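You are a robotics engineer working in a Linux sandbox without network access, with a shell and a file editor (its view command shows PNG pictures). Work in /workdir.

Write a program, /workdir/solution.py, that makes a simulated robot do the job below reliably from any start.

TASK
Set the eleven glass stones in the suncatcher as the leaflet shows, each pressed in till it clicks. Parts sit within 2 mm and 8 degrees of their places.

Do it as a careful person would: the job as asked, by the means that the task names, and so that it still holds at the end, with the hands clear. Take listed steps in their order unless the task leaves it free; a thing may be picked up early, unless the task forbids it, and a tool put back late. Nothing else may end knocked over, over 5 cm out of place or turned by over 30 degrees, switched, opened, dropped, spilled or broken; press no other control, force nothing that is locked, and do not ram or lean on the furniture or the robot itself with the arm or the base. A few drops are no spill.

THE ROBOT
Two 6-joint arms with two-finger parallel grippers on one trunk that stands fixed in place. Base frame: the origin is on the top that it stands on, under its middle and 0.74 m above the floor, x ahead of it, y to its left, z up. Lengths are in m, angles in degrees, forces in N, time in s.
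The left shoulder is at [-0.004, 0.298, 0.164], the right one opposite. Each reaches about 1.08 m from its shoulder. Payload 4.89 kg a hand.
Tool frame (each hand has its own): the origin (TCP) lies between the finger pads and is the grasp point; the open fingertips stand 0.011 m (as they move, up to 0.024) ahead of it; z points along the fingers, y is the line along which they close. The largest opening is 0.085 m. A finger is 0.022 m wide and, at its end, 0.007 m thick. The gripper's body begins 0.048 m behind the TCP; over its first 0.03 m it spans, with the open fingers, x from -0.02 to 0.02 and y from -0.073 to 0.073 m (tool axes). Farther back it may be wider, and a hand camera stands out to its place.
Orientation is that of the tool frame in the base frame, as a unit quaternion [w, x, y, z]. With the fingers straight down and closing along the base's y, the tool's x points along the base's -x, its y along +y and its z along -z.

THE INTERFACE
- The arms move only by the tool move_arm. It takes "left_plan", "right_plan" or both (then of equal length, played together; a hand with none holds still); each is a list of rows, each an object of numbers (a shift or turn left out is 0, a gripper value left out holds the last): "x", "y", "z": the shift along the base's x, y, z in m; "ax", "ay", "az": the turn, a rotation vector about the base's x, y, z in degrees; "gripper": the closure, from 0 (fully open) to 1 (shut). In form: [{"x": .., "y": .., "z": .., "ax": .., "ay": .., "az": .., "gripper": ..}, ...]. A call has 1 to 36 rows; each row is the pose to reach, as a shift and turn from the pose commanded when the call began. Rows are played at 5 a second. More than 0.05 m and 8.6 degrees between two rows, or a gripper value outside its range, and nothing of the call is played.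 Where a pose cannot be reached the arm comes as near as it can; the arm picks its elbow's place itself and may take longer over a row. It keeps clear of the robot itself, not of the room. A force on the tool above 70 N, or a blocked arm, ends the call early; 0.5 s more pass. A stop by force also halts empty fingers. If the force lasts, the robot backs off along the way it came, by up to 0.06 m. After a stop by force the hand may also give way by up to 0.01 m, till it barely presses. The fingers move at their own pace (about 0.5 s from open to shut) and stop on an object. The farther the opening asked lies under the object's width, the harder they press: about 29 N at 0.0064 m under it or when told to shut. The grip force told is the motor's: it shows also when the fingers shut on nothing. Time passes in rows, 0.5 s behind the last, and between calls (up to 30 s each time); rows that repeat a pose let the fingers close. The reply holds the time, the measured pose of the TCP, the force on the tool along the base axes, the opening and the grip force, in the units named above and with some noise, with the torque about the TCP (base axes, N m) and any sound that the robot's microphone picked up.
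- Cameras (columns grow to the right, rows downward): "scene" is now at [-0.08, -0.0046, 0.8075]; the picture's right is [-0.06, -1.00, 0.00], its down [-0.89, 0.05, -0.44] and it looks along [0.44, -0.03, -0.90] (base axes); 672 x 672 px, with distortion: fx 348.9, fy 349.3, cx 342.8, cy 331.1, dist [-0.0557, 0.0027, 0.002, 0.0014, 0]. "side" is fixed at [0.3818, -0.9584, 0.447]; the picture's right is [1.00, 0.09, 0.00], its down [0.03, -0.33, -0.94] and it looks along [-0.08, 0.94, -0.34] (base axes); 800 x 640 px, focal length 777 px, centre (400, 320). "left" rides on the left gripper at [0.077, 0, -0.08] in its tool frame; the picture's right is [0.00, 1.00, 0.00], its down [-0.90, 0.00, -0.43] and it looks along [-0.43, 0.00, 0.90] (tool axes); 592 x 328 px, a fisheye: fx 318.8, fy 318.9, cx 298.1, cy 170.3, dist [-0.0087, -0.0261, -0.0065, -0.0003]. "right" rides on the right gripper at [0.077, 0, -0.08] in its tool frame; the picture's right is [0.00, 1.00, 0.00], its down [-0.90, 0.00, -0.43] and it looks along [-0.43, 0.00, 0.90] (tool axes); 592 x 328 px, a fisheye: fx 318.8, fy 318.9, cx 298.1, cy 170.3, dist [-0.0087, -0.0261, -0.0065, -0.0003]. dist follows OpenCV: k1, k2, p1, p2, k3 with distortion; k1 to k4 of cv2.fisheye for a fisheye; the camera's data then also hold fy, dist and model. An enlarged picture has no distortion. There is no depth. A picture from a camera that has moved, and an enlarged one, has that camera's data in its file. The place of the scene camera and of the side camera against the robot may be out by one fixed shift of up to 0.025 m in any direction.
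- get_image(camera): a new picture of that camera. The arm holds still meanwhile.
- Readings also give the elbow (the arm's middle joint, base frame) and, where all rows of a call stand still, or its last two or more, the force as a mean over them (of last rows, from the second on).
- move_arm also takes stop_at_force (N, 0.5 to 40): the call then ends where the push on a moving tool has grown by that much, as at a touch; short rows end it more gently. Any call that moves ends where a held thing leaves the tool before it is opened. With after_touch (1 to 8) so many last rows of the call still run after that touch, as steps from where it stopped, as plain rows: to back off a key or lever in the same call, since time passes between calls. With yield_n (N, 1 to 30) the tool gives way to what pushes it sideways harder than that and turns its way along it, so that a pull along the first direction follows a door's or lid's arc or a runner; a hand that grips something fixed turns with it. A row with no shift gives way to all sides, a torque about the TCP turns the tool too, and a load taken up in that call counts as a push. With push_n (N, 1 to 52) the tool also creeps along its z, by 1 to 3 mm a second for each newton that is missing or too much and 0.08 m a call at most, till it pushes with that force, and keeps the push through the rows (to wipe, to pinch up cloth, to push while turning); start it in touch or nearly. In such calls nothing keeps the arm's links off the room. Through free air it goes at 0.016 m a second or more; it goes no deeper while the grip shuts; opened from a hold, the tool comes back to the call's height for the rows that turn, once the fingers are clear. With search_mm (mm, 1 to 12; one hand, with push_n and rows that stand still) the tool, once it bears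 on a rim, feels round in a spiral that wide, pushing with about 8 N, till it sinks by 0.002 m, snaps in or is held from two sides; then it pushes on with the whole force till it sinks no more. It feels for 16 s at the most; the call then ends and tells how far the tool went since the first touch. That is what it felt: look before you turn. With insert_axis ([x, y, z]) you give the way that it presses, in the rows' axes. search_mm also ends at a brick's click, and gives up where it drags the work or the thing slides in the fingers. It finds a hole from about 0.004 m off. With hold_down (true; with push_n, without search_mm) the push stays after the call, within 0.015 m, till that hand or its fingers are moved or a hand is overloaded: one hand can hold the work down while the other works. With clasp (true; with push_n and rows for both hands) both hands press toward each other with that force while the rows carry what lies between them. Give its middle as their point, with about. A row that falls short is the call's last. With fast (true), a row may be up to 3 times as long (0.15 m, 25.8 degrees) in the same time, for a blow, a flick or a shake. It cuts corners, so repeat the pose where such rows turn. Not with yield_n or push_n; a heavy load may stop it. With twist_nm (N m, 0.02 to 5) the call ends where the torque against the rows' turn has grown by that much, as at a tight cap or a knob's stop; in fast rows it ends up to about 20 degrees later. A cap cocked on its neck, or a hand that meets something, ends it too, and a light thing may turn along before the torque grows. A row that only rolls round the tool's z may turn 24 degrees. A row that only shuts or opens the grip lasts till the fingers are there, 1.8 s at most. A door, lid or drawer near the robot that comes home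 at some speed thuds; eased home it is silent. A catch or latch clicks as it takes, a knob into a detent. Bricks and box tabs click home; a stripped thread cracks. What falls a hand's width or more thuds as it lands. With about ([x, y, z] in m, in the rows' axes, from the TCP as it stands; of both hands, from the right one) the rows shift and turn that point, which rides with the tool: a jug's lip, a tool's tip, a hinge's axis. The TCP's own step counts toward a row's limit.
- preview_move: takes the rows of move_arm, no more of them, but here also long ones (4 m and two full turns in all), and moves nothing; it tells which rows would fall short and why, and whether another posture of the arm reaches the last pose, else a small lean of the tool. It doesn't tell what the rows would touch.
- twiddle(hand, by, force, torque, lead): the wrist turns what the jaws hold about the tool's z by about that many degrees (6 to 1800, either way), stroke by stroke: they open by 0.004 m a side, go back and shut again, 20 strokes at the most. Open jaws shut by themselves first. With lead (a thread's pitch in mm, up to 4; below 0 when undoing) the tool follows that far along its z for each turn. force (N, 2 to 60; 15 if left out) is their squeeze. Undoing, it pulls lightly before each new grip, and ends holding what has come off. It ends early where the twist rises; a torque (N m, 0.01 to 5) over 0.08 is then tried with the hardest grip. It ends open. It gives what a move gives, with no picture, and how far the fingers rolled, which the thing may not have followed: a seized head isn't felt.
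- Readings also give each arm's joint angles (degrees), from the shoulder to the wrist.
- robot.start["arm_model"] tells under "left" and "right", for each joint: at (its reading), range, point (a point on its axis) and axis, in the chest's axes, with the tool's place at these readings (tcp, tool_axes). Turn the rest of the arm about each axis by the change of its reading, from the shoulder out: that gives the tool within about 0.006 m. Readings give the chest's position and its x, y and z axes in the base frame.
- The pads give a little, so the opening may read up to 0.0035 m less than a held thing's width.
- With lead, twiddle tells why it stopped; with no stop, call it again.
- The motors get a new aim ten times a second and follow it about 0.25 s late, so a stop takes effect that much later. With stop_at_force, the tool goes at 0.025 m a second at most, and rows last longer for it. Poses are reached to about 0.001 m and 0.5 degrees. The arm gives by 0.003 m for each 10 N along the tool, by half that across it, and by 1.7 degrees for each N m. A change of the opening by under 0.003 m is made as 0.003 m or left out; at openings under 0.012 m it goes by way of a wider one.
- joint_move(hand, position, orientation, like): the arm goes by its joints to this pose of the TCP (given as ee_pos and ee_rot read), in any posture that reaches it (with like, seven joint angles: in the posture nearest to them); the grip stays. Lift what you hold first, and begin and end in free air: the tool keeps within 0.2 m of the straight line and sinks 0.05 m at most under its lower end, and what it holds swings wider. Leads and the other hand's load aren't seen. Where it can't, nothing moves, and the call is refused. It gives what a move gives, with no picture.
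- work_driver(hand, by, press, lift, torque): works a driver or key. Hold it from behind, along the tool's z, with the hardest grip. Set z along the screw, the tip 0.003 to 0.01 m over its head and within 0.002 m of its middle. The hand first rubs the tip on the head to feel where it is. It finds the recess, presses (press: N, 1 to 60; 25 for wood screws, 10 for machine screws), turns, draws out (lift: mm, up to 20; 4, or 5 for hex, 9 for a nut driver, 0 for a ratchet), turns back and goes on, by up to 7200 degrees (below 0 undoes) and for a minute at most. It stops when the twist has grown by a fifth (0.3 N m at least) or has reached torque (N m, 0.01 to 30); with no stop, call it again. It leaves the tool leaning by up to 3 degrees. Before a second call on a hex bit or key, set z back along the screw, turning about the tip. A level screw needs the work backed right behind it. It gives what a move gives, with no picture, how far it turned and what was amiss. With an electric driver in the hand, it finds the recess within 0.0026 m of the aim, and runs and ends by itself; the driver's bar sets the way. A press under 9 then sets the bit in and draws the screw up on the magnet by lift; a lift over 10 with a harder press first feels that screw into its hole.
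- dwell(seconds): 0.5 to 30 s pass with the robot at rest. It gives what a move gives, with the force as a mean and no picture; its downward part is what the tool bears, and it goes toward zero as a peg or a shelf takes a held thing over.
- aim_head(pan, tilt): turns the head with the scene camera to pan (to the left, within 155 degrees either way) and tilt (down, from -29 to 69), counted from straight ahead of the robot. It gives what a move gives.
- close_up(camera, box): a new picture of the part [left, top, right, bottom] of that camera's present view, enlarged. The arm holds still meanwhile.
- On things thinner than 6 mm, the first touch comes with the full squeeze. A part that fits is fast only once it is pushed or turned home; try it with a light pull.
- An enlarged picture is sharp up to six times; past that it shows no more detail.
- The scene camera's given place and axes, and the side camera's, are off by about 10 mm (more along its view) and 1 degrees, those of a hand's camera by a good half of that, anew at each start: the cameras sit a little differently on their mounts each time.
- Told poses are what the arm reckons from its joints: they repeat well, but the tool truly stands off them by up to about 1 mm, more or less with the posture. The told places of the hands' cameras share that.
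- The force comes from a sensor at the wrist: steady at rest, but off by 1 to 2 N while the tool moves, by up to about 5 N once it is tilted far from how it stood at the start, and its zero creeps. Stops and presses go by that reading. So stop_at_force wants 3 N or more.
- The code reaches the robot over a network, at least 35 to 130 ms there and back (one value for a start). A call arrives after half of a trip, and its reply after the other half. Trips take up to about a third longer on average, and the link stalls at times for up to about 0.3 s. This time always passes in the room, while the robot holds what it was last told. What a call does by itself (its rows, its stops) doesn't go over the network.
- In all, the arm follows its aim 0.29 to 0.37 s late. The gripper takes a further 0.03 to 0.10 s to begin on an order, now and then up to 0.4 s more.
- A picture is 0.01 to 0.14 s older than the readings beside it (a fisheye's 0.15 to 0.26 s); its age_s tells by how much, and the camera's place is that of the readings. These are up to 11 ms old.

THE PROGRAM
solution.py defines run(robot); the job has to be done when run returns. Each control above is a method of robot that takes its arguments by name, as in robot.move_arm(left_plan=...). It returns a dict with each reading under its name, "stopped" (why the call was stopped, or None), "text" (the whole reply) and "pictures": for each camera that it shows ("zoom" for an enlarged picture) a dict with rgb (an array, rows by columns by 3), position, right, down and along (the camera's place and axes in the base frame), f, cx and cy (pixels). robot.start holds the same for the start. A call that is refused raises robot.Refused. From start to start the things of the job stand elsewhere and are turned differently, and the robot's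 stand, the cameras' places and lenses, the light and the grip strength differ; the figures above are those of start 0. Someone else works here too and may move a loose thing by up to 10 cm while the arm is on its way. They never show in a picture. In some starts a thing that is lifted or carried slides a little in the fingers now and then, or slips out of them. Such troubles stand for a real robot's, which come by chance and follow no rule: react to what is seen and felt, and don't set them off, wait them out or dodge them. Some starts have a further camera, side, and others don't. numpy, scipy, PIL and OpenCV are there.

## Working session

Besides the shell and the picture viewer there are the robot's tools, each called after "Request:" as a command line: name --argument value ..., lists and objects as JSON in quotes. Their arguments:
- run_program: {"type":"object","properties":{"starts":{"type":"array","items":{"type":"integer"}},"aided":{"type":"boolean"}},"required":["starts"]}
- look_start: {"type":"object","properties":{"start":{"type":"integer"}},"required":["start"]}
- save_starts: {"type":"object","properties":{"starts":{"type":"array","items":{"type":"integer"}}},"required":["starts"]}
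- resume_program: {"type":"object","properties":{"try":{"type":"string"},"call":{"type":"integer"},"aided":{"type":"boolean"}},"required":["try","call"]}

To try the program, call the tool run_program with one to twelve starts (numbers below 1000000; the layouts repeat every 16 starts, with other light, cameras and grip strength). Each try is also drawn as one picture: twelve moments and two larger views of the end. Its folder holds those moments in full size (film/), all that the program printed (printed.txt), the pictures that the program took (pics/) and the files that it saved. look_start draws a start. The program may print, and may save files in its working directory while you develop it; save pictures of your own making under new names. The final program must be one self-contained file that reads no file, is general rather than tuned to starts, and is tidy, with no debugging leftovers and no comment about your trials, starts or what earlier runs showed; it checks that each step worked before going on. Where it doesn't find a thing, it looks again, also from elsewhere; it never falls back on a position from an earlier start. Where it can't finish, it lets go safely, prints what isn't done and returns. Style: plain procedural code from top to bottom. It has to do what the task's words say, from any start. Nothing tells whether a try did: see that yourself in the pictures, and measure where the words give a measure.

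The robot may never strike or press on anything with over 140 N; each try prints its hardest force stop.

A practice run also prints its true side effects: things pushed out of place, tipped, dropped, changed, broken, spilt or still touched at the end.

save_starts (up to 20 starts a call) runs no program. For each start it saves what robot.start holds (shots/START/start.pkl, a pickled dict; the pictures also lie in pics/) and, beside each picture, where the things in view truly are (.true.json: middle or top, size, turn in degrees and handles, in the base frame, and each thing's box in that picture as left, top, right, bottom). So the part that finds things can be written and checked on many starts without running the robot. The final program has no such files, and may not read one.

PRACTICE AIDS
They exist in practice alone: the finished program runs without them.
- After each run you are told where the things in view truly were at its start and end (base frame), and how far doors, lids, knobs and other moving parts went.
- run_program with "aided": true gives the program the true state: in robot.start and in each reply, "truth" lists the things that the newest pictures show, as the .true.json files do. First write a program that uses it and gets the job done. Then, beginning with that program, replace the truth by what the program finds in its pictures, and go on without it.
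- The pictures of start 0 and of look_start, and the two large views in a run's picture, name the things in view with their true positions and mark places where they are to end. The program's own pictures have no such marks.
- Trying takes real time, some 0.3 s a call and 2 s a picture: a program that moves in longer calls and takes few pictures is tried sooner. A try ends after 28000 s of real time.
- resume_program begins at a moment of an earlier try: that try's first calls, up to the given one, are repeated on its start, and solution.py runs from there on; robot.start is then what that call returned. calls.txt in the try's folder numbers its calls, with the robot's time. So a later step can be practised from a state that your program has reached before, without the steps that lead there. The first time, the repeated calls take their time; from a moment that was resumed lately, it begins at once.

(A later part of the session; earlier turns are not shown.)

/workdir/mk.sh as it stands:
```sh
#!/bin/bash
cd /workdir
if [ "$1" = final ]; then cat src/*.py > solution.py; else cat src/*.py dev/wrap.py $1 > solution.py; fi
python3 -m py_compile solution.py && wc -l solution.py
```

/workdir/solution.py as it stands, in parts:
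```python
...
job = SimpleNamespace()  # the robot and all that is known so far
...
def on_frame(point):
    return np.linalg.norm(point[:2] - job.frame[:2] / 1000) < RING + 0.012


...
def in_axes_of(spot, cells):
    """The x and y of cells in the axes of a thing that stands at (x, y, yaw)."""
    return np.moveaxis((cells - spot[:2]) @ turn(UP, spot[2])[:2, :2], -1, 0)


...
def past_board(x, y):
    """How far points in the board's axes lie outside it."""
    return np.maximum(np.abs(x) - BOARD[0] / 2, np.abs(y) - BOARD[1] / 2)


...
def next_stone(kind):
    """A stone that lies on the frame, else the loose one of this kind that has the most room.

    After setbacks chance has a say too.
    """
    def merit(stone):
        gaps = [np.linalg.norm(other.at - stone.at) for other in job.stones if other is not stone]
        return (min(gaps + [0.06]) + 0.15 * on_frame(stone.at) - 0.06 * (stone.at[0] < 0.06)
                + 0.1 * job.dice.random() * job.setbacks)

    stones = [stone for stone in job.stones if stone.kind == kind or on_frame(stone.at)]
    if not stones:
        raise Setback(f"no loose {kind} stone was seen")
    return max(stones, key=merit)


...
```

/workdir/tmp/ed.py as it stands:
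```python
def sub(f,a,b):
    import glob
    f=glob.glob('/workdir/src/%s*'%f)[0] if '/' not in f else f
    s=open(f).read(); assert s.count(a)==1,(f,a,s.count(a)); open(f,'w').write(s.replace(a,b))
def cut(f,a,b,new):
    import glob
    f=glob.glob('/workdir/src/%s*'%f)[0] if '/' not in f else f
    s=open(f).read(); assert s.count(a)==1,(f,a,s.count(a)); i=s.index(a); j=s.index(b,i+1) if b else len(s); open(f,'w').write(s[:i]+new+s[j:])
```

View /workdir/tmp/sheet_028_start205.png

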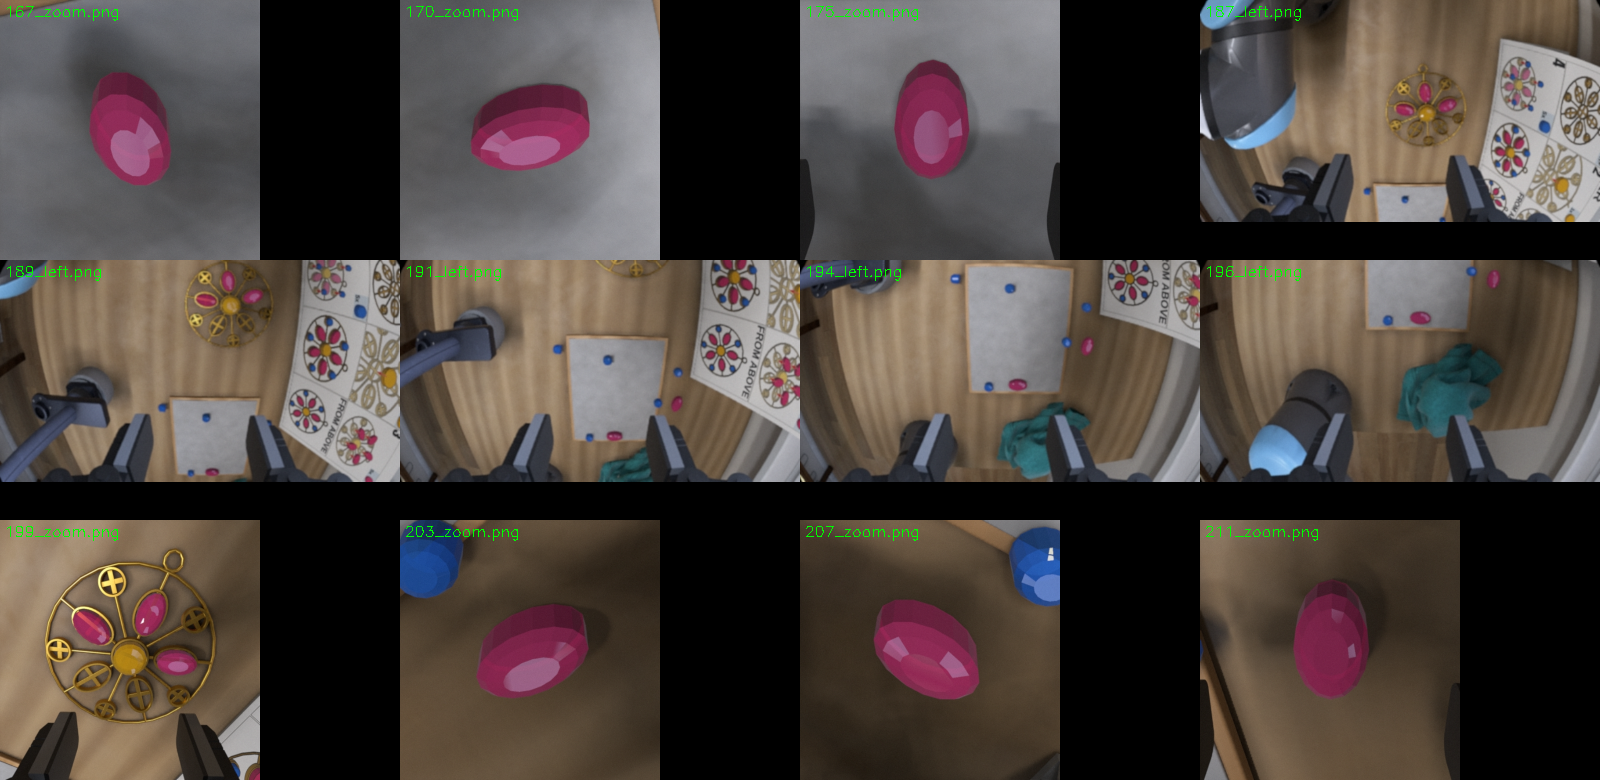

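View /workdir/tmp/sheet_029_start597.png

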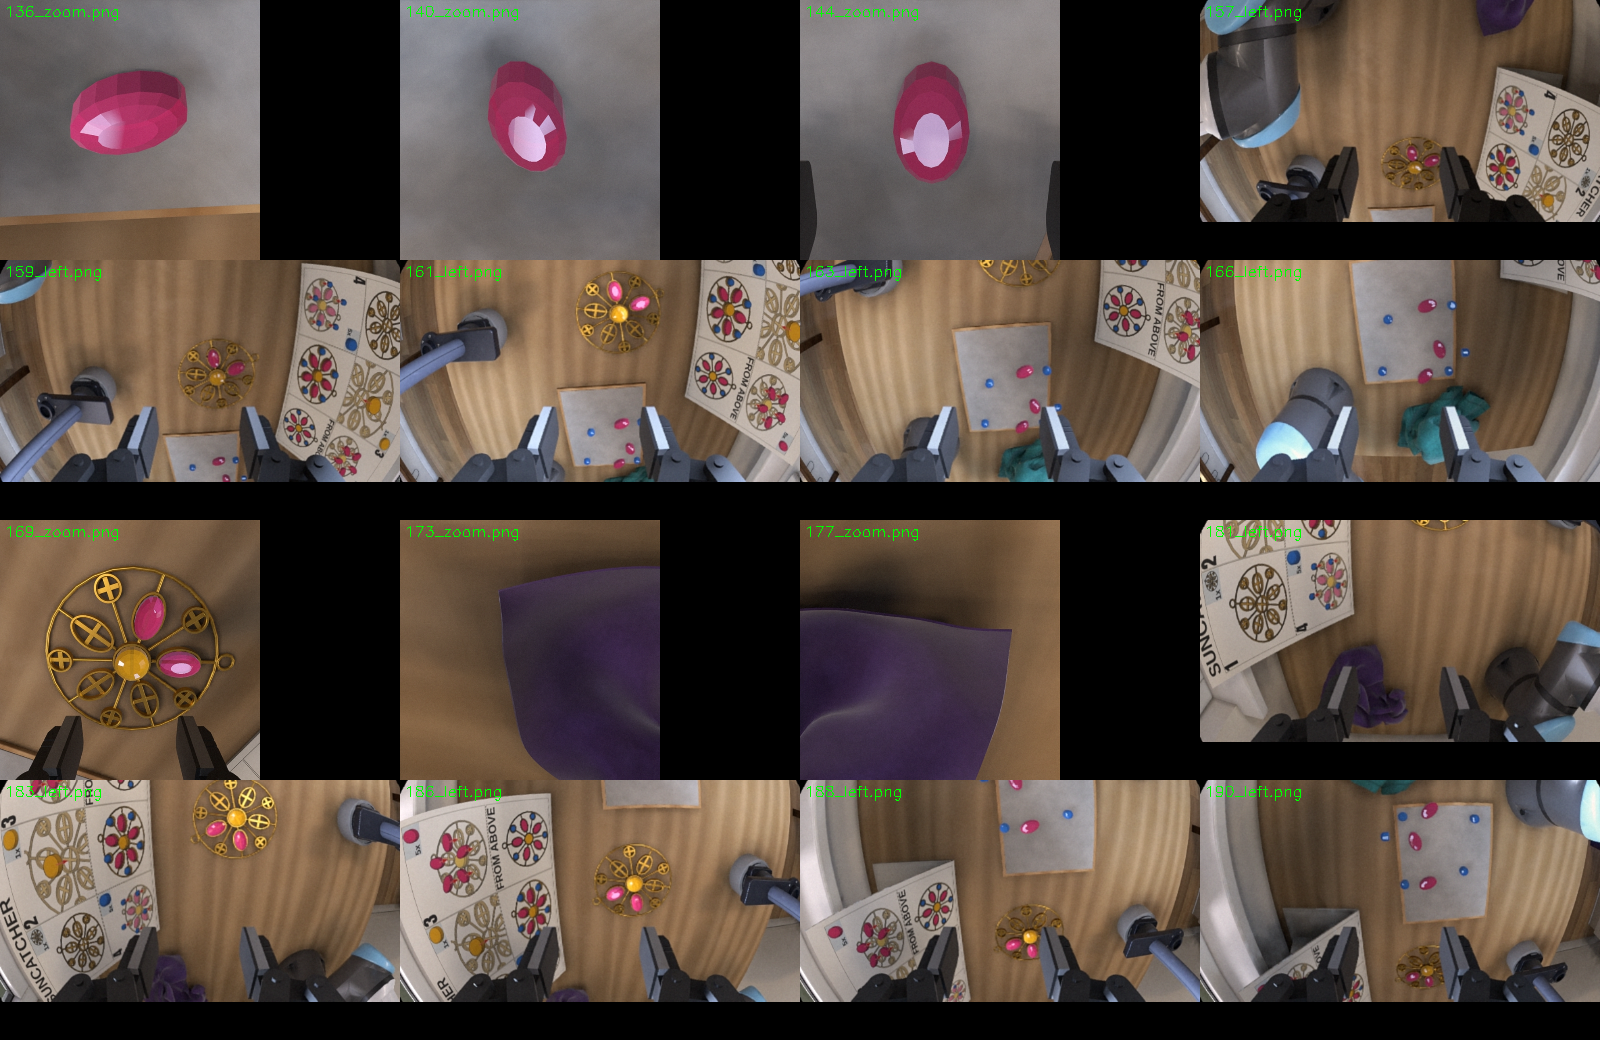

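```bash
cd /workdir; cat src/70_look.py; grep -n "^def " src/45_stones.py src/50_map.py
```

```text
# ---------------------------------------------------------------- looking

def sweep():
    """Whole pictures along the table from high up, each time from another side."""
    x, yaw, ys = SWEEPS[job.sweeps % len(SWEEPS)]
    job.sweeps += 1
    if job.aim["left"][0][2] < SAFE_HEIGHT - 0.03:
        travel((np.array([x, 0.0, SAFE_HEIGHT]), hand_down(yaw)))
    views = []
    for y in ys:
        follow(between(job.aim["left"], (np.array([x, y, SAFE_HEIGHT - 0.02]), hand_down(yaw)), 0.04))
        views.append(whole_view())
    return views


def frame_views(middle, stances):
    """Close views of the frame, each from as low as there is room for."""
    views = []
    for yaw, height, lean in stances:
        for more in (0, 0.03, 0.06, 0.1):
            pose = np.r_[middle[:2], height + more], hand_down(yaw, lean)
            if intrusion(pose, obstacles(), job.opening, 0.008) < -0.02 and can_go(pose):
                travel(pose)
                views.append(close_view(np.r_[middle[:2], 0], 0.1))
                break
    if not views:
        raise Setback("no room to look at the frame")
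    return views


def refit_frame(view):
    """Note the frame's pose anew from a close picture."""
    frame, share = fit_frame([view], job.frame)
    if share < FRAME_SEEN:
        raise Setback("the frame is not where it was")
    job.frame = frame


def first_survey():
    """Find the board, the leaflet and the frame, calibrate the camera and list the stones."""
    job.frame, job.mount = None, np.zeros(6)
    views = sweep()
    if find_board_and_leaflet(views) < PALE_SEEN:
        raise Setback("the board or the leaflet was not seen")
    map_ground(views)
    score, frame = spot_frame(views, table_cells(), (-0.01, 0, 0.01), np.arange(0, 72, 3))
    if score < 0.35:
        raise Setback("the frame was not seen")
    stances = [(-90, 0.3, 0), (-90, 0.13, 0), (-170, 0.11, 0), (-80, 0.09, -22), (10, 0.11, 0), (-30, 0.06, 0)]
    close = frame_views(frame / 1000, stances)
    frame, share = calibrate(close, frame)
    if len(close) < 5 or share < FRAME_SEEN:
        raise Setback("the camera could not be calibrated on the frame")
    job.frame = frame
    find_board_and_leaflet(views)
    map_ground(views)
    job.stones = spot_stones(views)
    refit_frame(close[-1])


def survey():
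    """Look the table over again: the frame or the stones may have been moved."""
    views = sweep()
    last_board, last_leaflet = job.board, job.leaflet
    if find_board_and_leaflet(views) < PALE_SEEN:
        job.board, job.leaflet = last_board, last_leaflet
    map_ground(views)
    _, frame = spot_frame(views, table_cells(), (0,), job.frame[3] + np.arange(-36, 36, 3))
    job.stones = spot_stones(views + [check_frame(frame)])


def check_frame(frame):
    """Look at the frame from close by, note its pose and which stones are in it. Gives the picture."""
    views = frame_views(frame / 1000, [(-60, 0.13, 0)])
    cells = grid(frame[:2] / 1000 - 0.11, (111, 111), 0.002)
    _, frame = spot_frame(views, cells, (0,), frame[3] + np.arange(-20, 21, 2))
    frame, share = fit_frame(views, fit_frame(views, frame)[0])
    if share < FRAME_SEEN:
        raise Setback("the frame was not seen where it should be")
    job.frame = frame
    job.filled = job.filled - seen_empty(views[0])
    return views[0]


def neighbours(kind, without=None):
    """The places of the other stones of this colour."""
    return ([stone.at for stone in job.stones if stone.kind == kind and stone is not without]
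            + [pose[0] for name, pose in set_stones() if name == kind])


def look_at(stone):
    """A close view of a loose stone and the planes that touch it."""
    view = close_view(stone.at, 0.036)
    planes = tangent_planes(view, stone.kind, stone.at, neighbours(stone.kind, stone))
    if planes is None:
        raise Setback(f"the {stone.kind} stone is not where it was seen")
    return view, planes


def examine(stone):
    """Look at a loose stone aslant from two sides. Gives its pose and the planes that touch it."""
    heights, options = obstacles(without=stone), []
    foot = stone.at + np.c_[circle(12) * STONE_AXES[stone.kind][1], np.full(12, 0.002 - STONE_MIDDLE)]
    for yaw in range(-180, 180, 15):
        for offset in ([-0.045, 0, 0.058], [-0.02, 0, 0.075], [-0.05, 0, 0.11]):
            pose = stone.at - hand_down(yaw) @ offset, hand_down(yaw)
            if intrusion(pose, heights, job.opening, 0.008) < -0.012:
                sight = foot + np.linspace(0, 1, 80)[:, None, None] * (place(pose, CAMERA_AT) - foot)
                barred = (height_at(heights, sight.reshape(-1, 3)) > sight[..., 2].ravel()).reshape(80, -1)
                cost = 3 * barred.any(axis=0).mean() + 10 * offset[2] + 0.3 * job.dice.random() * job.setbacks
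                options.append((cost, yaw, pose))
                break
    looks, yaws = [], []
    while len(looks) < 2:
        if not options:
            raise Setback(f"no room to look at the {stone.kind} stone")
        now = yaw_and_tilt(job.aim["left"])[0]
        options.sort(key=lambda option: option[0] + abs(yaw_and_tilt(option[2])[0] - now) / 400
                     + sum(3 * np.cos(np.radians(option[1] - yaw)) ** 2 for yaw in yaws))
        _, yaw, pose = options.pop(0)
        if can_go(pose):
            travel(pose)
            looks.append(look_at(stone))
            yaws.append(yaw)
    views, planes = zip(*looks)
    planes = np.vstack(planes)
    pose, misfit = lying_pose(stone.kind, views, planes, stone.at)
    if misfit > STONE_MISFIT[stone.kind]:
        raise Setback(f"what lies there does not look like the {stone.kind} stone")
    stone.at = pose[0]
    return pose, planes


def check_held(view):
    """Measure anew how the stone sits in the fingers."""
    held, hand = job.held, view.hand
    planes = tangent_planes(view, held.kind, place(hand, held.pose[0]), neighbours(held.kind))
    if planes is None:
        return False
    planes = np.c_[planes[:, :3] @ hand[1], planes[:, 3] - planes[:, :3] @ hand[0]]
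    fits = [fit_stone(held.kind, planes, held.pose[0][None], held.pose[1][None], np.diag(stiffness))
            for stiffness in ([3, 10, 6, 20, 20, 20],  # it sits as it did,
                              [1, 10, 0.02, 2, 0.05, 0.1],  # has slid toward the fingertips,
                              [0.02, 10, 0.02, 2, 0.03, 0.1])]  # or has slid some other way
    least = min(misfits[0] for _, _, misfits in fits)
    if least > STONE_MISFIT[held.kind]:
        return False
    held.pose = next((positions[0], rots[0]) for positions, rots, misfits in fits if misfits[0] < least + 0.07)
    return True


def look_at_held():
    return check_held(close_view(place(measured(), job.held.pose[0]), 0.03))
src/45_stones.py:4:def seat_pose(index):
src/45_stones.py:9:def set_stones():
src/45_stones.py:14:def empty_settings():
src/45_stones.py:18:def on_frame(point):
src/45_stones.py:22:def setting_under(kind, pose):
src/45_stones.py:32:def disc(radius):
src/45_stones.py:37:def brass_mask(view, per_mm):
src/45_stones.py:49:def colour_mask(view, kind, per_mm):
src/45_stones.py:58:def seen_empty(view):
src/45_stones.py:69:def hidden(camera, point):
src/45_stones.py:75:def spot_stones(views):
src/45_stones.py:109:def tangent_planes(view, kind, near, others):
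src/45_stones.py:147:def fit_stone(kind, planes, positions, rots, stiffness):
src/45_stones.py:170:def facet_evidence(views, kind, pose):
src/45_stones.py:193:def lying_pose(kind, views, planes, near):
src/50_map.py:4:def table_cells():
src/50_map.py:8:def in_axes_of(spot, cells):
src/50_map.py:13:def contrast(inside, outside):
src/50_map.py:17:def cloth_cells(views):
src/50_map.py:23:def past_board(x, y):
src/50_map.py:28:def find_board_and_leaflet(views):
src/50_map.py:58:def leaflet_height(cells):
src/50_map.py:65:def robot_height(cells):
src/50_map.py:70:def on_table(point):
src/50_map.py:74:def height_at(heights, points, limit=np.inf):
src/50_map.py:79:def map_ground(views):
src/50_map.py:89:def obstacles(without=None, with_frame=True):
src/50_map.py:107:def tip_ahead(opening):
src/50_map.py:112:def box_points(xs, ys, zs, step):
src/50_map.py:121:def hand_points(opening, margin):
src/50_map.py:135:def arm_posture(pose):
src/50_map.py:149:def bowl(*rings):
src/50_map.py:154:def intrusion(pose, heights, opening, margin, spare=1):
src/50_map.py:168:def yaw_and_tilt(pose):
src/50_map.py:176:def between(start, goal, step, bow=0.0):
src/50_map.py:189:def route(goal):
```

```bash
cd /workdir; sed -n 1,175p src/50_map.py
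```

```text
# ---------------------------------------------------------------- the map of the table

def table_cells():
    return grid(MAP_CORNER, np.floor_divide(MAP_SHAPE, 2), 2 * CELL)


def in_axes_of(spot, cells):
    """The x and y of cells in the axes of a thing that stands at (x, y, yaw)."""
    return np.moveaxis((cells - spot[:2]) @ turn(UP, spot[2])[:2, :2], -1, 0)


def contrast(inside, outside):
    return inside / inside.sum() - outside / outside.sum()


def cloth_cells(views):
    """The cells that show a large green, blue or purple thing."""
    dyed = top_view(views, lambda view: np.diff(view.logs).max(axis=2), table_cells(), 0.005)
    return cv2.morphologyEx(np.uint8(dyed > 0.24), cv2.MORPH_OPEN, disc(8))


def past_board(x, y):
    """How far points in the board's axes lie outside it."""
    return np.maximum(np.abs(x) - BOARD[0] / 2, np.abs(y) - BOARD[1] / 2)


def find_board_and_leaflet(views):
    """Both are pale rectangles on the wood, with sharper edges than any sheen of the light has.

    The leaflet's spot is the middle of its front edge. Gives how clearly the fainter one stands out.
    """
    cells = table_cells()
    warmth = top_view(views, lambda view: view.logs[..., 0] - view.logs[..., 2], cells, 0.004)
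    wood = np.nanmedian(warmth[(cells[..., 0] > 0) & (cells[..., 0] < 0.45)])
    pale = np.nan_to_num(np.clip((wood - warmth) / 0.3, -0.3, 1.3))
    cloth = cv2.dilate(cloth_cells(views), disc(4)) > 0

    def board(x, y):
        past_edge = past_board(x, y) + 0.004
        return (contrast((past_edge < 0) & (past_edge > -0.008), (past_edge > 0) & (past_edge < 0.008))
                + contrast(past_edge < 0, (past_edge > 0) & (past_edge < 0.02))) / 2

    def leaflet(x, y):
        past_end = np.abs(y) - LEAFLET[1] / 2
        front = contrast((x > 0) & (x < 0.012) & (past_end < 0), (x < 0) & (x > -0.012) & (past_end < 0))
        ends = contrast((x > 0) & (x < 0.05) & (past_end < 0) & (past_end > -0.02),
                        (x > 0) & (x < 0.05) & (past_end > 0) & (past_end < 0.02))
        return (3 * front + ends) / 4

    board_score, job.board = best_match(pale * ~cloth, cells, 0.16, board, np.arange(-10, 11), cv2.TM_CCORR)
    sharp = pale - cv2.GaussianBlur(pale, (0, 0), 12)
    sharp[cloth | (cells[..., 0] < job.board[0]) | (past_board(*in_axes_of(job.board, cells)) < 0.02)] = 0
    leaflet_score, job.leaflet = best_match(sharp, cells, 0.24, leaflet, np.arange(-20, 21), cv2.TM_CCORR)
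    return min(leaflet_score, board_score)


def leaflet_height(cells):
    """The leaflet leans back from its front edge. Given with a margin."""
    x, y = in_axes_of(job.leaflet, cells)
    ramp = np.clip((x + 0.004) * 1.5, 0, LEAFLET[2] + 0.01)
    return np.where((np.abs(y) < LEAFLET[1] / 2 + 0.005) & (x < LEAFLET[0] + 0.04), ramp, 0.0)


def robot_height(cells):
    return np.max([top * (np.linalg.norm(cells - centre, axis=-1) < radius)
                   for centre, radius, top in ROBOT_PARTS], axis=0)


def on_table(point):
    return -0.03 < point[0] < 0.7 and abs(point[1]) < 0.58


def height_at(heights, points, limit=np.inf):
    cells = np.clip(np.round((points[:, :2] - MAP_CORNER) / CELL).astype(int), 0, np.subtract(MAP_SHAPE, 1))
    return np.minimum(heights[cells[:, 0], cells[:, 1]], limit)


def map_ground(views):
    """The heights of all that stays where it is: board, leaflet, wall, cloths and the robot's own feet."""
    cells = table_cells()
    heights = BOARD[2] * (past_board(*in_axes_of(job.board, cells)) < 0.001)
    heaps = np.minimum(cv2.distanceTransform(cloth_cells(views), cv2.DIST_L2, 5) * 2 * CELL * 1.5, 0.125)
    wall = 0.28 * (cells[..., 0] > job.leaflet[0] + LEAFLET[0] + 0.01)
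    heights = np.maximum.reduce([heights, heaps, wall, leaflet_height(cells), robot_height(cells)])
    job.ground = np.kron(heights, np.ones((2, 2))).astype(np.float32)


def obstacles(without=None, with_frame=True):
    """The ground with the frame and the loose stones on it."""
    heights = job.ground.copy()
    if with_frame and job.frame is not None:
        first = np.round((job.frame[:2] / 1000 - 0.09 - MAP_CORNER) / CELL).astype(int)
        patch = heights[first[0]:first[0] + 180, first[1]:first[1] + 180]
        x, y = in_axes_of(job.frame[[0, 1, 3]] / [1000, 1000, 1], grid(MAP_CORNER + first * CELL, patch.shape, CELL))
        np.maximum(patch, relief_at(np.dstack([x, y]), job.filled), out=patch)
    stones = np.zeros_like(heights)
    for stone in job.stones:
        if stone is not without:
            corners = np.int32(np.round((stone.footprint - MAP_CORNER) / CELL))[:, ::-1]
            cv2.fillConvexPoly(stones, cv2.convexHull(np.ascontiguousarray(corners)), stone.at[2] + 0.011)
    return np.maximum(heights, stones)


# ---------------------------------------------------------------- room for the arm

def tip_ahead(opening):
    """How far the fingertips stand ahead of the TCP."""
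    return np.interp(opening, [0, 0.017, 0.03, 0.045, 0.06, 0.085], [0.024, 0.0243, 0.0235, 0.0218, 0.0188, 0.011])


def box_points(xs, ys, zs, step):
    ticks = [np.linspace(low, high, int(np.ceil((high - low) / step)) + 1) for low, high in (xs, ys, zs)]
    points = np.stack(np.meshgrid(*ticks, indexing="ij"), axis=-1)
    surface = np.ones(points.shape[:3], bool)
    surface[1:-1, 1:-1, 1:-1] = False
    return points[surface]


@lru_cache(maxsize=None)
def hand_points(opening, margin):
    """The hand's surface in the tool frame, widened by a margin that is larger further back."""
    tip, pad, wide, more = tip_ahead(opening), opening / 2, FINGER_HALF + margin, 2.5 * margin
    half = np.vstack([
        box_points((-wide, wide), (pad, pad + 0.0075 + margin), (tip - 0.007, tip), 0.003),
        box_points((-wide, wide), (pad, pad + 0.0145 + margin), (tip - 0.037, tip - 0.012), 0.005),
        box_points((-0.016 - margin, 0.016 + margin), (0, pad + 0.03 + more), (-0.045, tip - 0.037), 0.009),
        box_points((-0.02 - more, 0.02 + more), (0, 0.073 + more), (-0.1, -0.04), 0.014)])
    body = np.vstack([np.c_[circle(16) * (0.039 + more), np.full(16, z)] for z in np.arange(-0.078, -0.22, -0.02)])
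    plug = box_points((-0.055 - more, -0.03), (-0.02, 0.02), (-0.125, -0.083 + margin), 0.012)
    camera = box_points((-0.014 - more, 0.014 + more), (-0.008 - more, 0.02), (-0.035, -0.007 + more), 0.01)
    return np.vstack([half, half * [1, -1, 1], body, plug, place((CAMERA_AT, CAMERA_AXES), camera)])


def arm_posture(pose):
    """The arm's heading, the roll of its last joint, its span and the middles of its wrist's housings."""
    position, rot = pose
    third = position - WRIST[0] * rot[:, 2]
    out = third - SHOULDER
    heading = np.degrees(np.arctan2(out[1], out[0]) + np.arcsin(min(WRIST[2] / np.hypot(*out[:2]), 1)))
    left = turn(UP, heading)[:, 1]
    ahead = unit(np.cross(rot[:, 2], left))
    second = third - WRIST[1] * ahead
    first = second + WRIST[2] * left
    roll = np.degrees(np.arctan2(ahead @ rot[:, 1], -ahead @ rot[:, 0]))
    return heading, roll, np.linalg.norm(first - SHOULDER), np.array([first, second, third])


def bowl(*rings):
    """The underside of a wrist housing, from rings given as (radius, depth)."""
    return np.vstack([np.c_[circle(12) * radius, np.full(12, -depth)] for radius, depth in rings])


def intrusion(pose, heights, opening, margin, spare=1):
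    """How deep hand and wrist would reach into the map; infinite where the arm can't take the pose.

    A pose that is planned keeps some travel of the joints to spare for later corrections.
    """
    _, roll, span, housings = arm_posture(pose)
    if abs(roll) > 172 - 9 * spare or not SPAN[0] + 0.004 * (spare - 1) < span < SPAN[1] - 0.005 * spare:
        return np.inf
    points = np.vstack([place(pose, hand_points(round(opening, 3), margin)),
                        *(housings[:, None] + bowl((0.065, 0.02), (0.035, 0.06)))])
    caps = np.vstack(housings[:, None] + bowl((0.1, 0), (0.087, 0.05), (0.05, 0.087)))
    return max((height_at(heights, points) - points[:, 2]).max(), (leaflet_height(caps[:, :2]) - caps[:, 2]).max())


def yaw_and_tilt(pose):
    """The hand's yaw, counted as its last joint can turn, and its tilt as a rotation vector."""
    tilt = swing(-UP, pose[1][:, 2])
    level = from_rotvec(-tilt) @ pose[1] @ FINGERS_DOWN
    heading = arm_posture(pose)[0]
    return np.r_[heading + (np.degrees(np.arctan2(level[1, 0], level[0, 0])) - heading + 180) % 360 - 180, tilt]
```

```bash
cd /workdir; sed -n 45,108p src/45_stones.py; python3 - <<'EOF'
import cv2,numpy as np
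for f,box in (('runs/029_start597/pics/157_left.png',(410,0,500,60)),):
    im=cv2.imread('/workdir/'+f)[...,::-1].astype(np.float32)
    logs=np.log(cv2.GaussianBlur(im,(0,0),0.7)+6); u,v=logs[...,0]-logs[...,1],logs[...,1]-logs[...,2]
    o=np.minimum(u-v-0.45,3*(u+v)+0.3); d=np.diff(logs).max(axis=2)
    s=np.s_[box[1]:box[3]:4,box[0]:box[2]:5]
    np.set_printoptions(precision=2,suppress=True,linewidth=220)
    print(o[s]); print(d[s])
EOF
```

```text
        mask |= np.linalg.norm(local - middle, axis=-1) < radius
    return cv2.dilate(np.uint8(mask), disc(0.8 * per_mm))


def colour_mask(view, kind, per_mm):
    """The pixels of this kind of stone. Against the brass only a deep yellow counts."""
    mask = np.uint8(view.colour[kind] > 0)
    if kind == "large":
        deep = cv2.morphologyEx(np.uint8(view.gold > 0.65), cv2.MORPH_OPEN, disc(1.2 * per_mm))
        mask = np.where(brass_mask(view, per_mm), deep, mask)
    return cv2.morphologyEx(mask, cv2.MORPH_OPEN, disc(0.3 * per_mm))


def seen_empty(view):
    """Those of the filled settings that this picture shows without their stone's colour."""
    camera, empty = camera_pose(view), set()
    for index, (kind, pose) in zip(sorted(job.filled), set_stones()):
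        points = np.vstack([stone_corners(kind)[32:] * [share, share, 1] for share in (0.5, 0.7, 0.9)])
        mask = colour_mask(view, kind, view.f / 1000 / np.linalg.norm(pose[0] - camera[0]))
        if sample(np.float32(mask), to_pixels(view, camera, place(pose, points))).mean() < 0.05:
            empty.add(index)
    return empty


def hidden(camera, point):
    """Whether the leaflet or the robot stands between the camera and the point."""
    line = point + np.linspace(0, 1, 200)[:, None] * (camera[0] - point)
    return bool((np.maximum(leaflet_height(line[:, :2]), robot_height(line[:, :2])) > line[:, 2]).any())


def spot_stones(views):
    """The loose stones in these pictures, each with its kind, rough place and footprint."""
    seen = []
    for view in views:
        camera = camera_pose(view)
        taken = np.zeros(view.gold.shape, np.uint8)
        for kind, pose in set_stones():
            corners = to_pixels(view, camera, place(pose, stone_corners(kind)))
            cv2.fillConvexPoly(taken, cv2.convexHull(np.int32(np.round(corners))), 1)
        per_mm = view.f / 1000 / camera[0][2]
        free = 1 - cv2.dilate(taken, disc(2 * per_mm))
        for kind in sorted({SETTINGS[index][0] for index in empty_settings()}):
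            mask = colour_mask(view, kind, per_mm) & free
            for contour in cv2.findContours(mask, cv2.RETR_EXTERNAL, cv2.CHAIN_APPROX_NONE)[0]:
                pixels = cv2.convexHull(contour)[:, 0].astype(float)
                rough = to_level(view, pixels.mean(axis=0), STONE_MIDDLE)
                if len(pixels) < 5 or not in_clear_view(view, pixels).all() or not on_table(rough):
                    continue
                height = height_at(job.ground, rough[None], limit=BOARD[2])[0] + STONE_MIDDLE
                footprint = to_level(view, pixels, height)[:, :2]
                middle, sides, _ = cv2.minAreaRect(np.float32(footprint))
                share = cv2.contourArea(np.float32(footprint)) / (np.pi * np.prod(STONE_AXES[kind]))
                point = np.r_[middle, height]
                if 0.4 < share < 4 and min(sides) > 0.009 and not hidden(camera, point):
                    seen.append(SimpleNamespace(kind=kind, at=point, footprint=footprint, share=share,
                                                slant=angle_between(camera[0] - point, UP)))
    stones = []
    for stone in sorted(seen, key=lambda s: s.slant):
        if stone.slant < 45 and all(other.kind != stone.kind or np.linalg.norm(other.at - stone.at) > 0.016
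                                    for other in stones):
            stones.append(stone)
    return stones


[[ 0.16 -0.29 -0.19 -0.32 -0.32 -0.28 -0.27 -0.14 -0.18 -0.06 -0.14 -0.24 -0.3  -0.22 -0.03  0.04 -0.06 -0.41]
 [ 0.15 -0.18 -0.21 -0.24 -0.25 -0.21 -0.19 -0.21 -0.13  0.07 -0.21 -0.17 -0.23 -0.18 -0.08 -0.05  0.25 -0.51]
 [ 0.13 -0.12 -0.19 -0.23 -0.15 -0.15 -0.19 -0.19 -0.11  0.02 -0.12 -0.18 -0.28 -0.2  -0.1   0.03 -0.35 -0.57]
 [ 0.09 -0.12 -0.14 -0.16 -0.21 -0.17 -0.25 -0.2  -0.04  0.05 -0.23 -0.19 -0.29 -0.04 -0.01  0.06 -0.57 -0.56]
 [ 0.02 -0.08 -0.18 -0.12 -0.2  -0.23 -0.22 -0.18 -0.04 -0.14 -0.15 -0.34 -0.23 -0.02  0.09 -0.43 -0.55 -0.53]
 [-0.04  0.09 -0.07 -0.21 -0.2  -0.23 -0.3  -0.28 -0.16 -0.3  -0.26 -0.34 -0.23  0.02 -0.03 -0.54 -0.56 -0.57]
 [-0.24 -0.02 -0.05 -0.2  -0.28 -0.28 -0.27 -0.29 -0.16 -0.18 -0.24 -0.25 -0.16 -0.01 -0.35 -0.62 -0.57 -0.57]
 [-0.39 -0.06  0.08  0.01 -0.19 -0.23 -0.22 -0.21 -0.17 -0.23 -0.28 -0.27 -0.13  0.14 -0.54 -0.56 -0.55 -0.55]
 [-0.49  0.03  0.04  0.05 -0.19 -0.11 -0.1  -0.13 -0.11 -0.19 -0.25 -0.26 -0.25 -0.36 -0.58 -0.54 -0.53 -0.58]
 [-0.53  0.22 -0.03  0.02 -0.03 -0.04 -0.13 -0.04 -0.13 -0.15 -0.09 -0.11  0.11 -0.54 -0.59 -0.57 -0.55 -0.56]
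 [-0.51 -0.09 -0.09  0.09 -0.05  0.1  -0.02  0.03 -0.12 -0.16  0.01 -0.01 -0.48 -0.54 -0.54 -0.54 -0.54 -0.54]
 [-0.5  -0.29 -0.01 -0.04  0.1   0.01  0.12  0.08  0.12 -0.15 -0.38 -0.53 -0.51 -0.53 -0.52 -0.56 -0.56 -0.55]
 [-0.45 -0.49  0.08  0.07  0.04  0.15 -0.06 -0.37 -0.51 -0.52 -0.52 -0.56 -0.53 -0.53 -0.53 -0.53 -0.55 -0.57]
 [-0.48 -0.49  0.02 -0.14 -0.33 -0.46 -0.53 -0.54 -0.55 -0.51 -0.53 -0.53 -0.54 -0.53 -0.54 -0.54 -0.53 -0.53]
 [-0.51 -0.5  -0.48 -0.49 -0.51 -0.5  -0.48 -0.5  -0.51 -0.56 -0.52 -0.57 -0.5  -0.56 -0.52 -0.51 -0.55 -0.57]]
[[ 0.32  0.46  0.43  0.52  0.58  0.59  0.58  0.58  0.55  0.35  0.36  0.49  0.52  0.57  0.25  0.44  0.5  -0.21]
 [ 0.32  0.43  0.46  0.55  0.56  0.55  0.57  0.51  0.48  0.3   0.51  0.59  0.52  0.55  0.2   0.42  0.33 -0.26]
 [ 0.3   0.47  0.5   0.52  0.58  0.52  0.57  0.56  0.52  0.28  0.55  0.58  0.56  0.52  0.18  0.44 -0.15 -0.24]
 [ 0.28  0.44  0.55  0.55  0.58  0.56  0.56  0.55  0.41  0.41  0.59  0.6   0.57  0.41  0.25  0.19 -0.26 -0.25]
 [ 0.22  0.4   0.52  0.55  0.56  0.55  0.54  0.51  0.36  0.52  0.57  0.59  0.52  0.27  0.3  -0.25 -0.26 -0.25]
 [ 0.13  0.36  0.47  0.56  0.54  0.55  0.58  0.48  0.45  0.55  0.56  0.58  0.48  0.29  0.17 -0.27 -0.26 -0.24]
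 [-0.03  0.37  0.48  0.55  0.6   0.57  0.54  0.52  0.52  0.54  0.56  0.53  0.47  0.36 -0.17 -0.25 -0.25 -0.25]
 [-0.18  0.39  0.34  0.46  0.56  0.58  0.53  0.54  0.56  0.64  0.59  0.55  0.51  0.29 -0.27 -0.26 -0.25 -0.26]
 [-0.24  0.39  0.4   0.42  0.51  0.52  0.55  0.55  0.52  0.55  0.57  0.57  0.57 -0.16 -0.25 -0.27 -0.27 -0.25]
 [-0.26  0.32  0.4   0.38  0.41  0.5   0.49  0.52  0.55  0.56  0.54  0.54  0.21 -0.26 -0.26 -0.27 -0.26 -0.27]
 [-0.23  0.06  0.45  0.35  0.41  0.37  0.45  0.44  0.47  0.48  0.44  0.14 -0.25 -0.25 -0.29 -0.27 -0.26 -0.25]
 [-0.24 -0.12  0.47  0.44  0.32  0.38  0.31  0.39  0.28  0.02 -0.19 -0.23 -0.26 -0.25 -0.28 -0.26 -0.24 -0.25]
 [-0.27 -0.24  0.46  0.43  0.38  0.29  0.13 -0.16 -0.23 -0.27 -0.26 -0.25 -0.25 -0.25 -0.26 -0.27 -0.24 -0.27]
 [-0.25 -0.25  0.17  0.05 -0.14 -0.23 -0.23 -0.25 -0.26 -0.26 -0.25 -0.26 -0.24 -0.24 -0.27 -0.26 -0.25 -0.28]
 [-0.23 -0.24 -0.26 -0.25 -0.25 -0.24 -0.25 -0.25 -0.25 -0.25 -0.27 -0.24 -0.26 -0.25 -0.28 -0.28 -0.24 -0.25]]
```

```bash
cd /workdir/tmp; python3 - <<'EOF'
from ed import *
sub('90','''    After setbacks chance has a say too.
    """
    def merit(stone):
        gaps = [np.linalg.norm(other.at - stone.at) for other in job.stones if other is not stone]
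        return (min(gaps + [0.06]) + 0.15 * on_frame(stone.at) - 0.06 * (stone.at[0] < 0.06)
                + 0.1 * job.dice.random() * job.setbacks)
''','''    What lies close to the robot or far from the board comes last. After setbacks chance has a say too.
    """
    def merit(stone):
        gaps = [np.linalg.norm(other.at - stone.at) for other in job.stones if other is not stone]
        astray = stone.at[0] < 0.06 or past_board(*in_axes_of(job.board, stone.at[:2])) > 0.18
        return (min(gaps + [0.06]) + 0.15 * on_frame(stone.at) - 0.06 * astray
                + 0.1 * job.dice.random() * job.setbacks)
''')
EOF
cd ..; ./mk.sh final; diff solution.py tmp/solution_v2.py; python3 - <<'EOF'
import numpy as np, solution as s
b=np.array([0.249,-0.25,4.])
for p in ([0.3,-0.2],[0.39,-0.23],[0.3,0.4]): print(s.past_board(*s.in_axes_of(b,np.array(p))))
EOF
```

```text
1548 solution.py
1372c1372
<     What lies close to the robot or far from the board comes last. After setbacks chance has a say too.
---
>     After setbacks chance has a say too.
1376,1377c1376
<         astray = stone.at[0] < 0.06 or past_board(*in_axes_of(job.board, stone.at[:2])) > 0.18
<         return (min(gaps + [0.06]) + 0.15 * on_frame(stone.at) - 0.06 * astray
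---
>         return (min(gaps + [0.06]) + 0.15 * on_frame(stone.at) - 0.06 * (stone.at[0] < 0.06)
-0.040636409749542704
0.047051660561517744
0.5198590525079354
```

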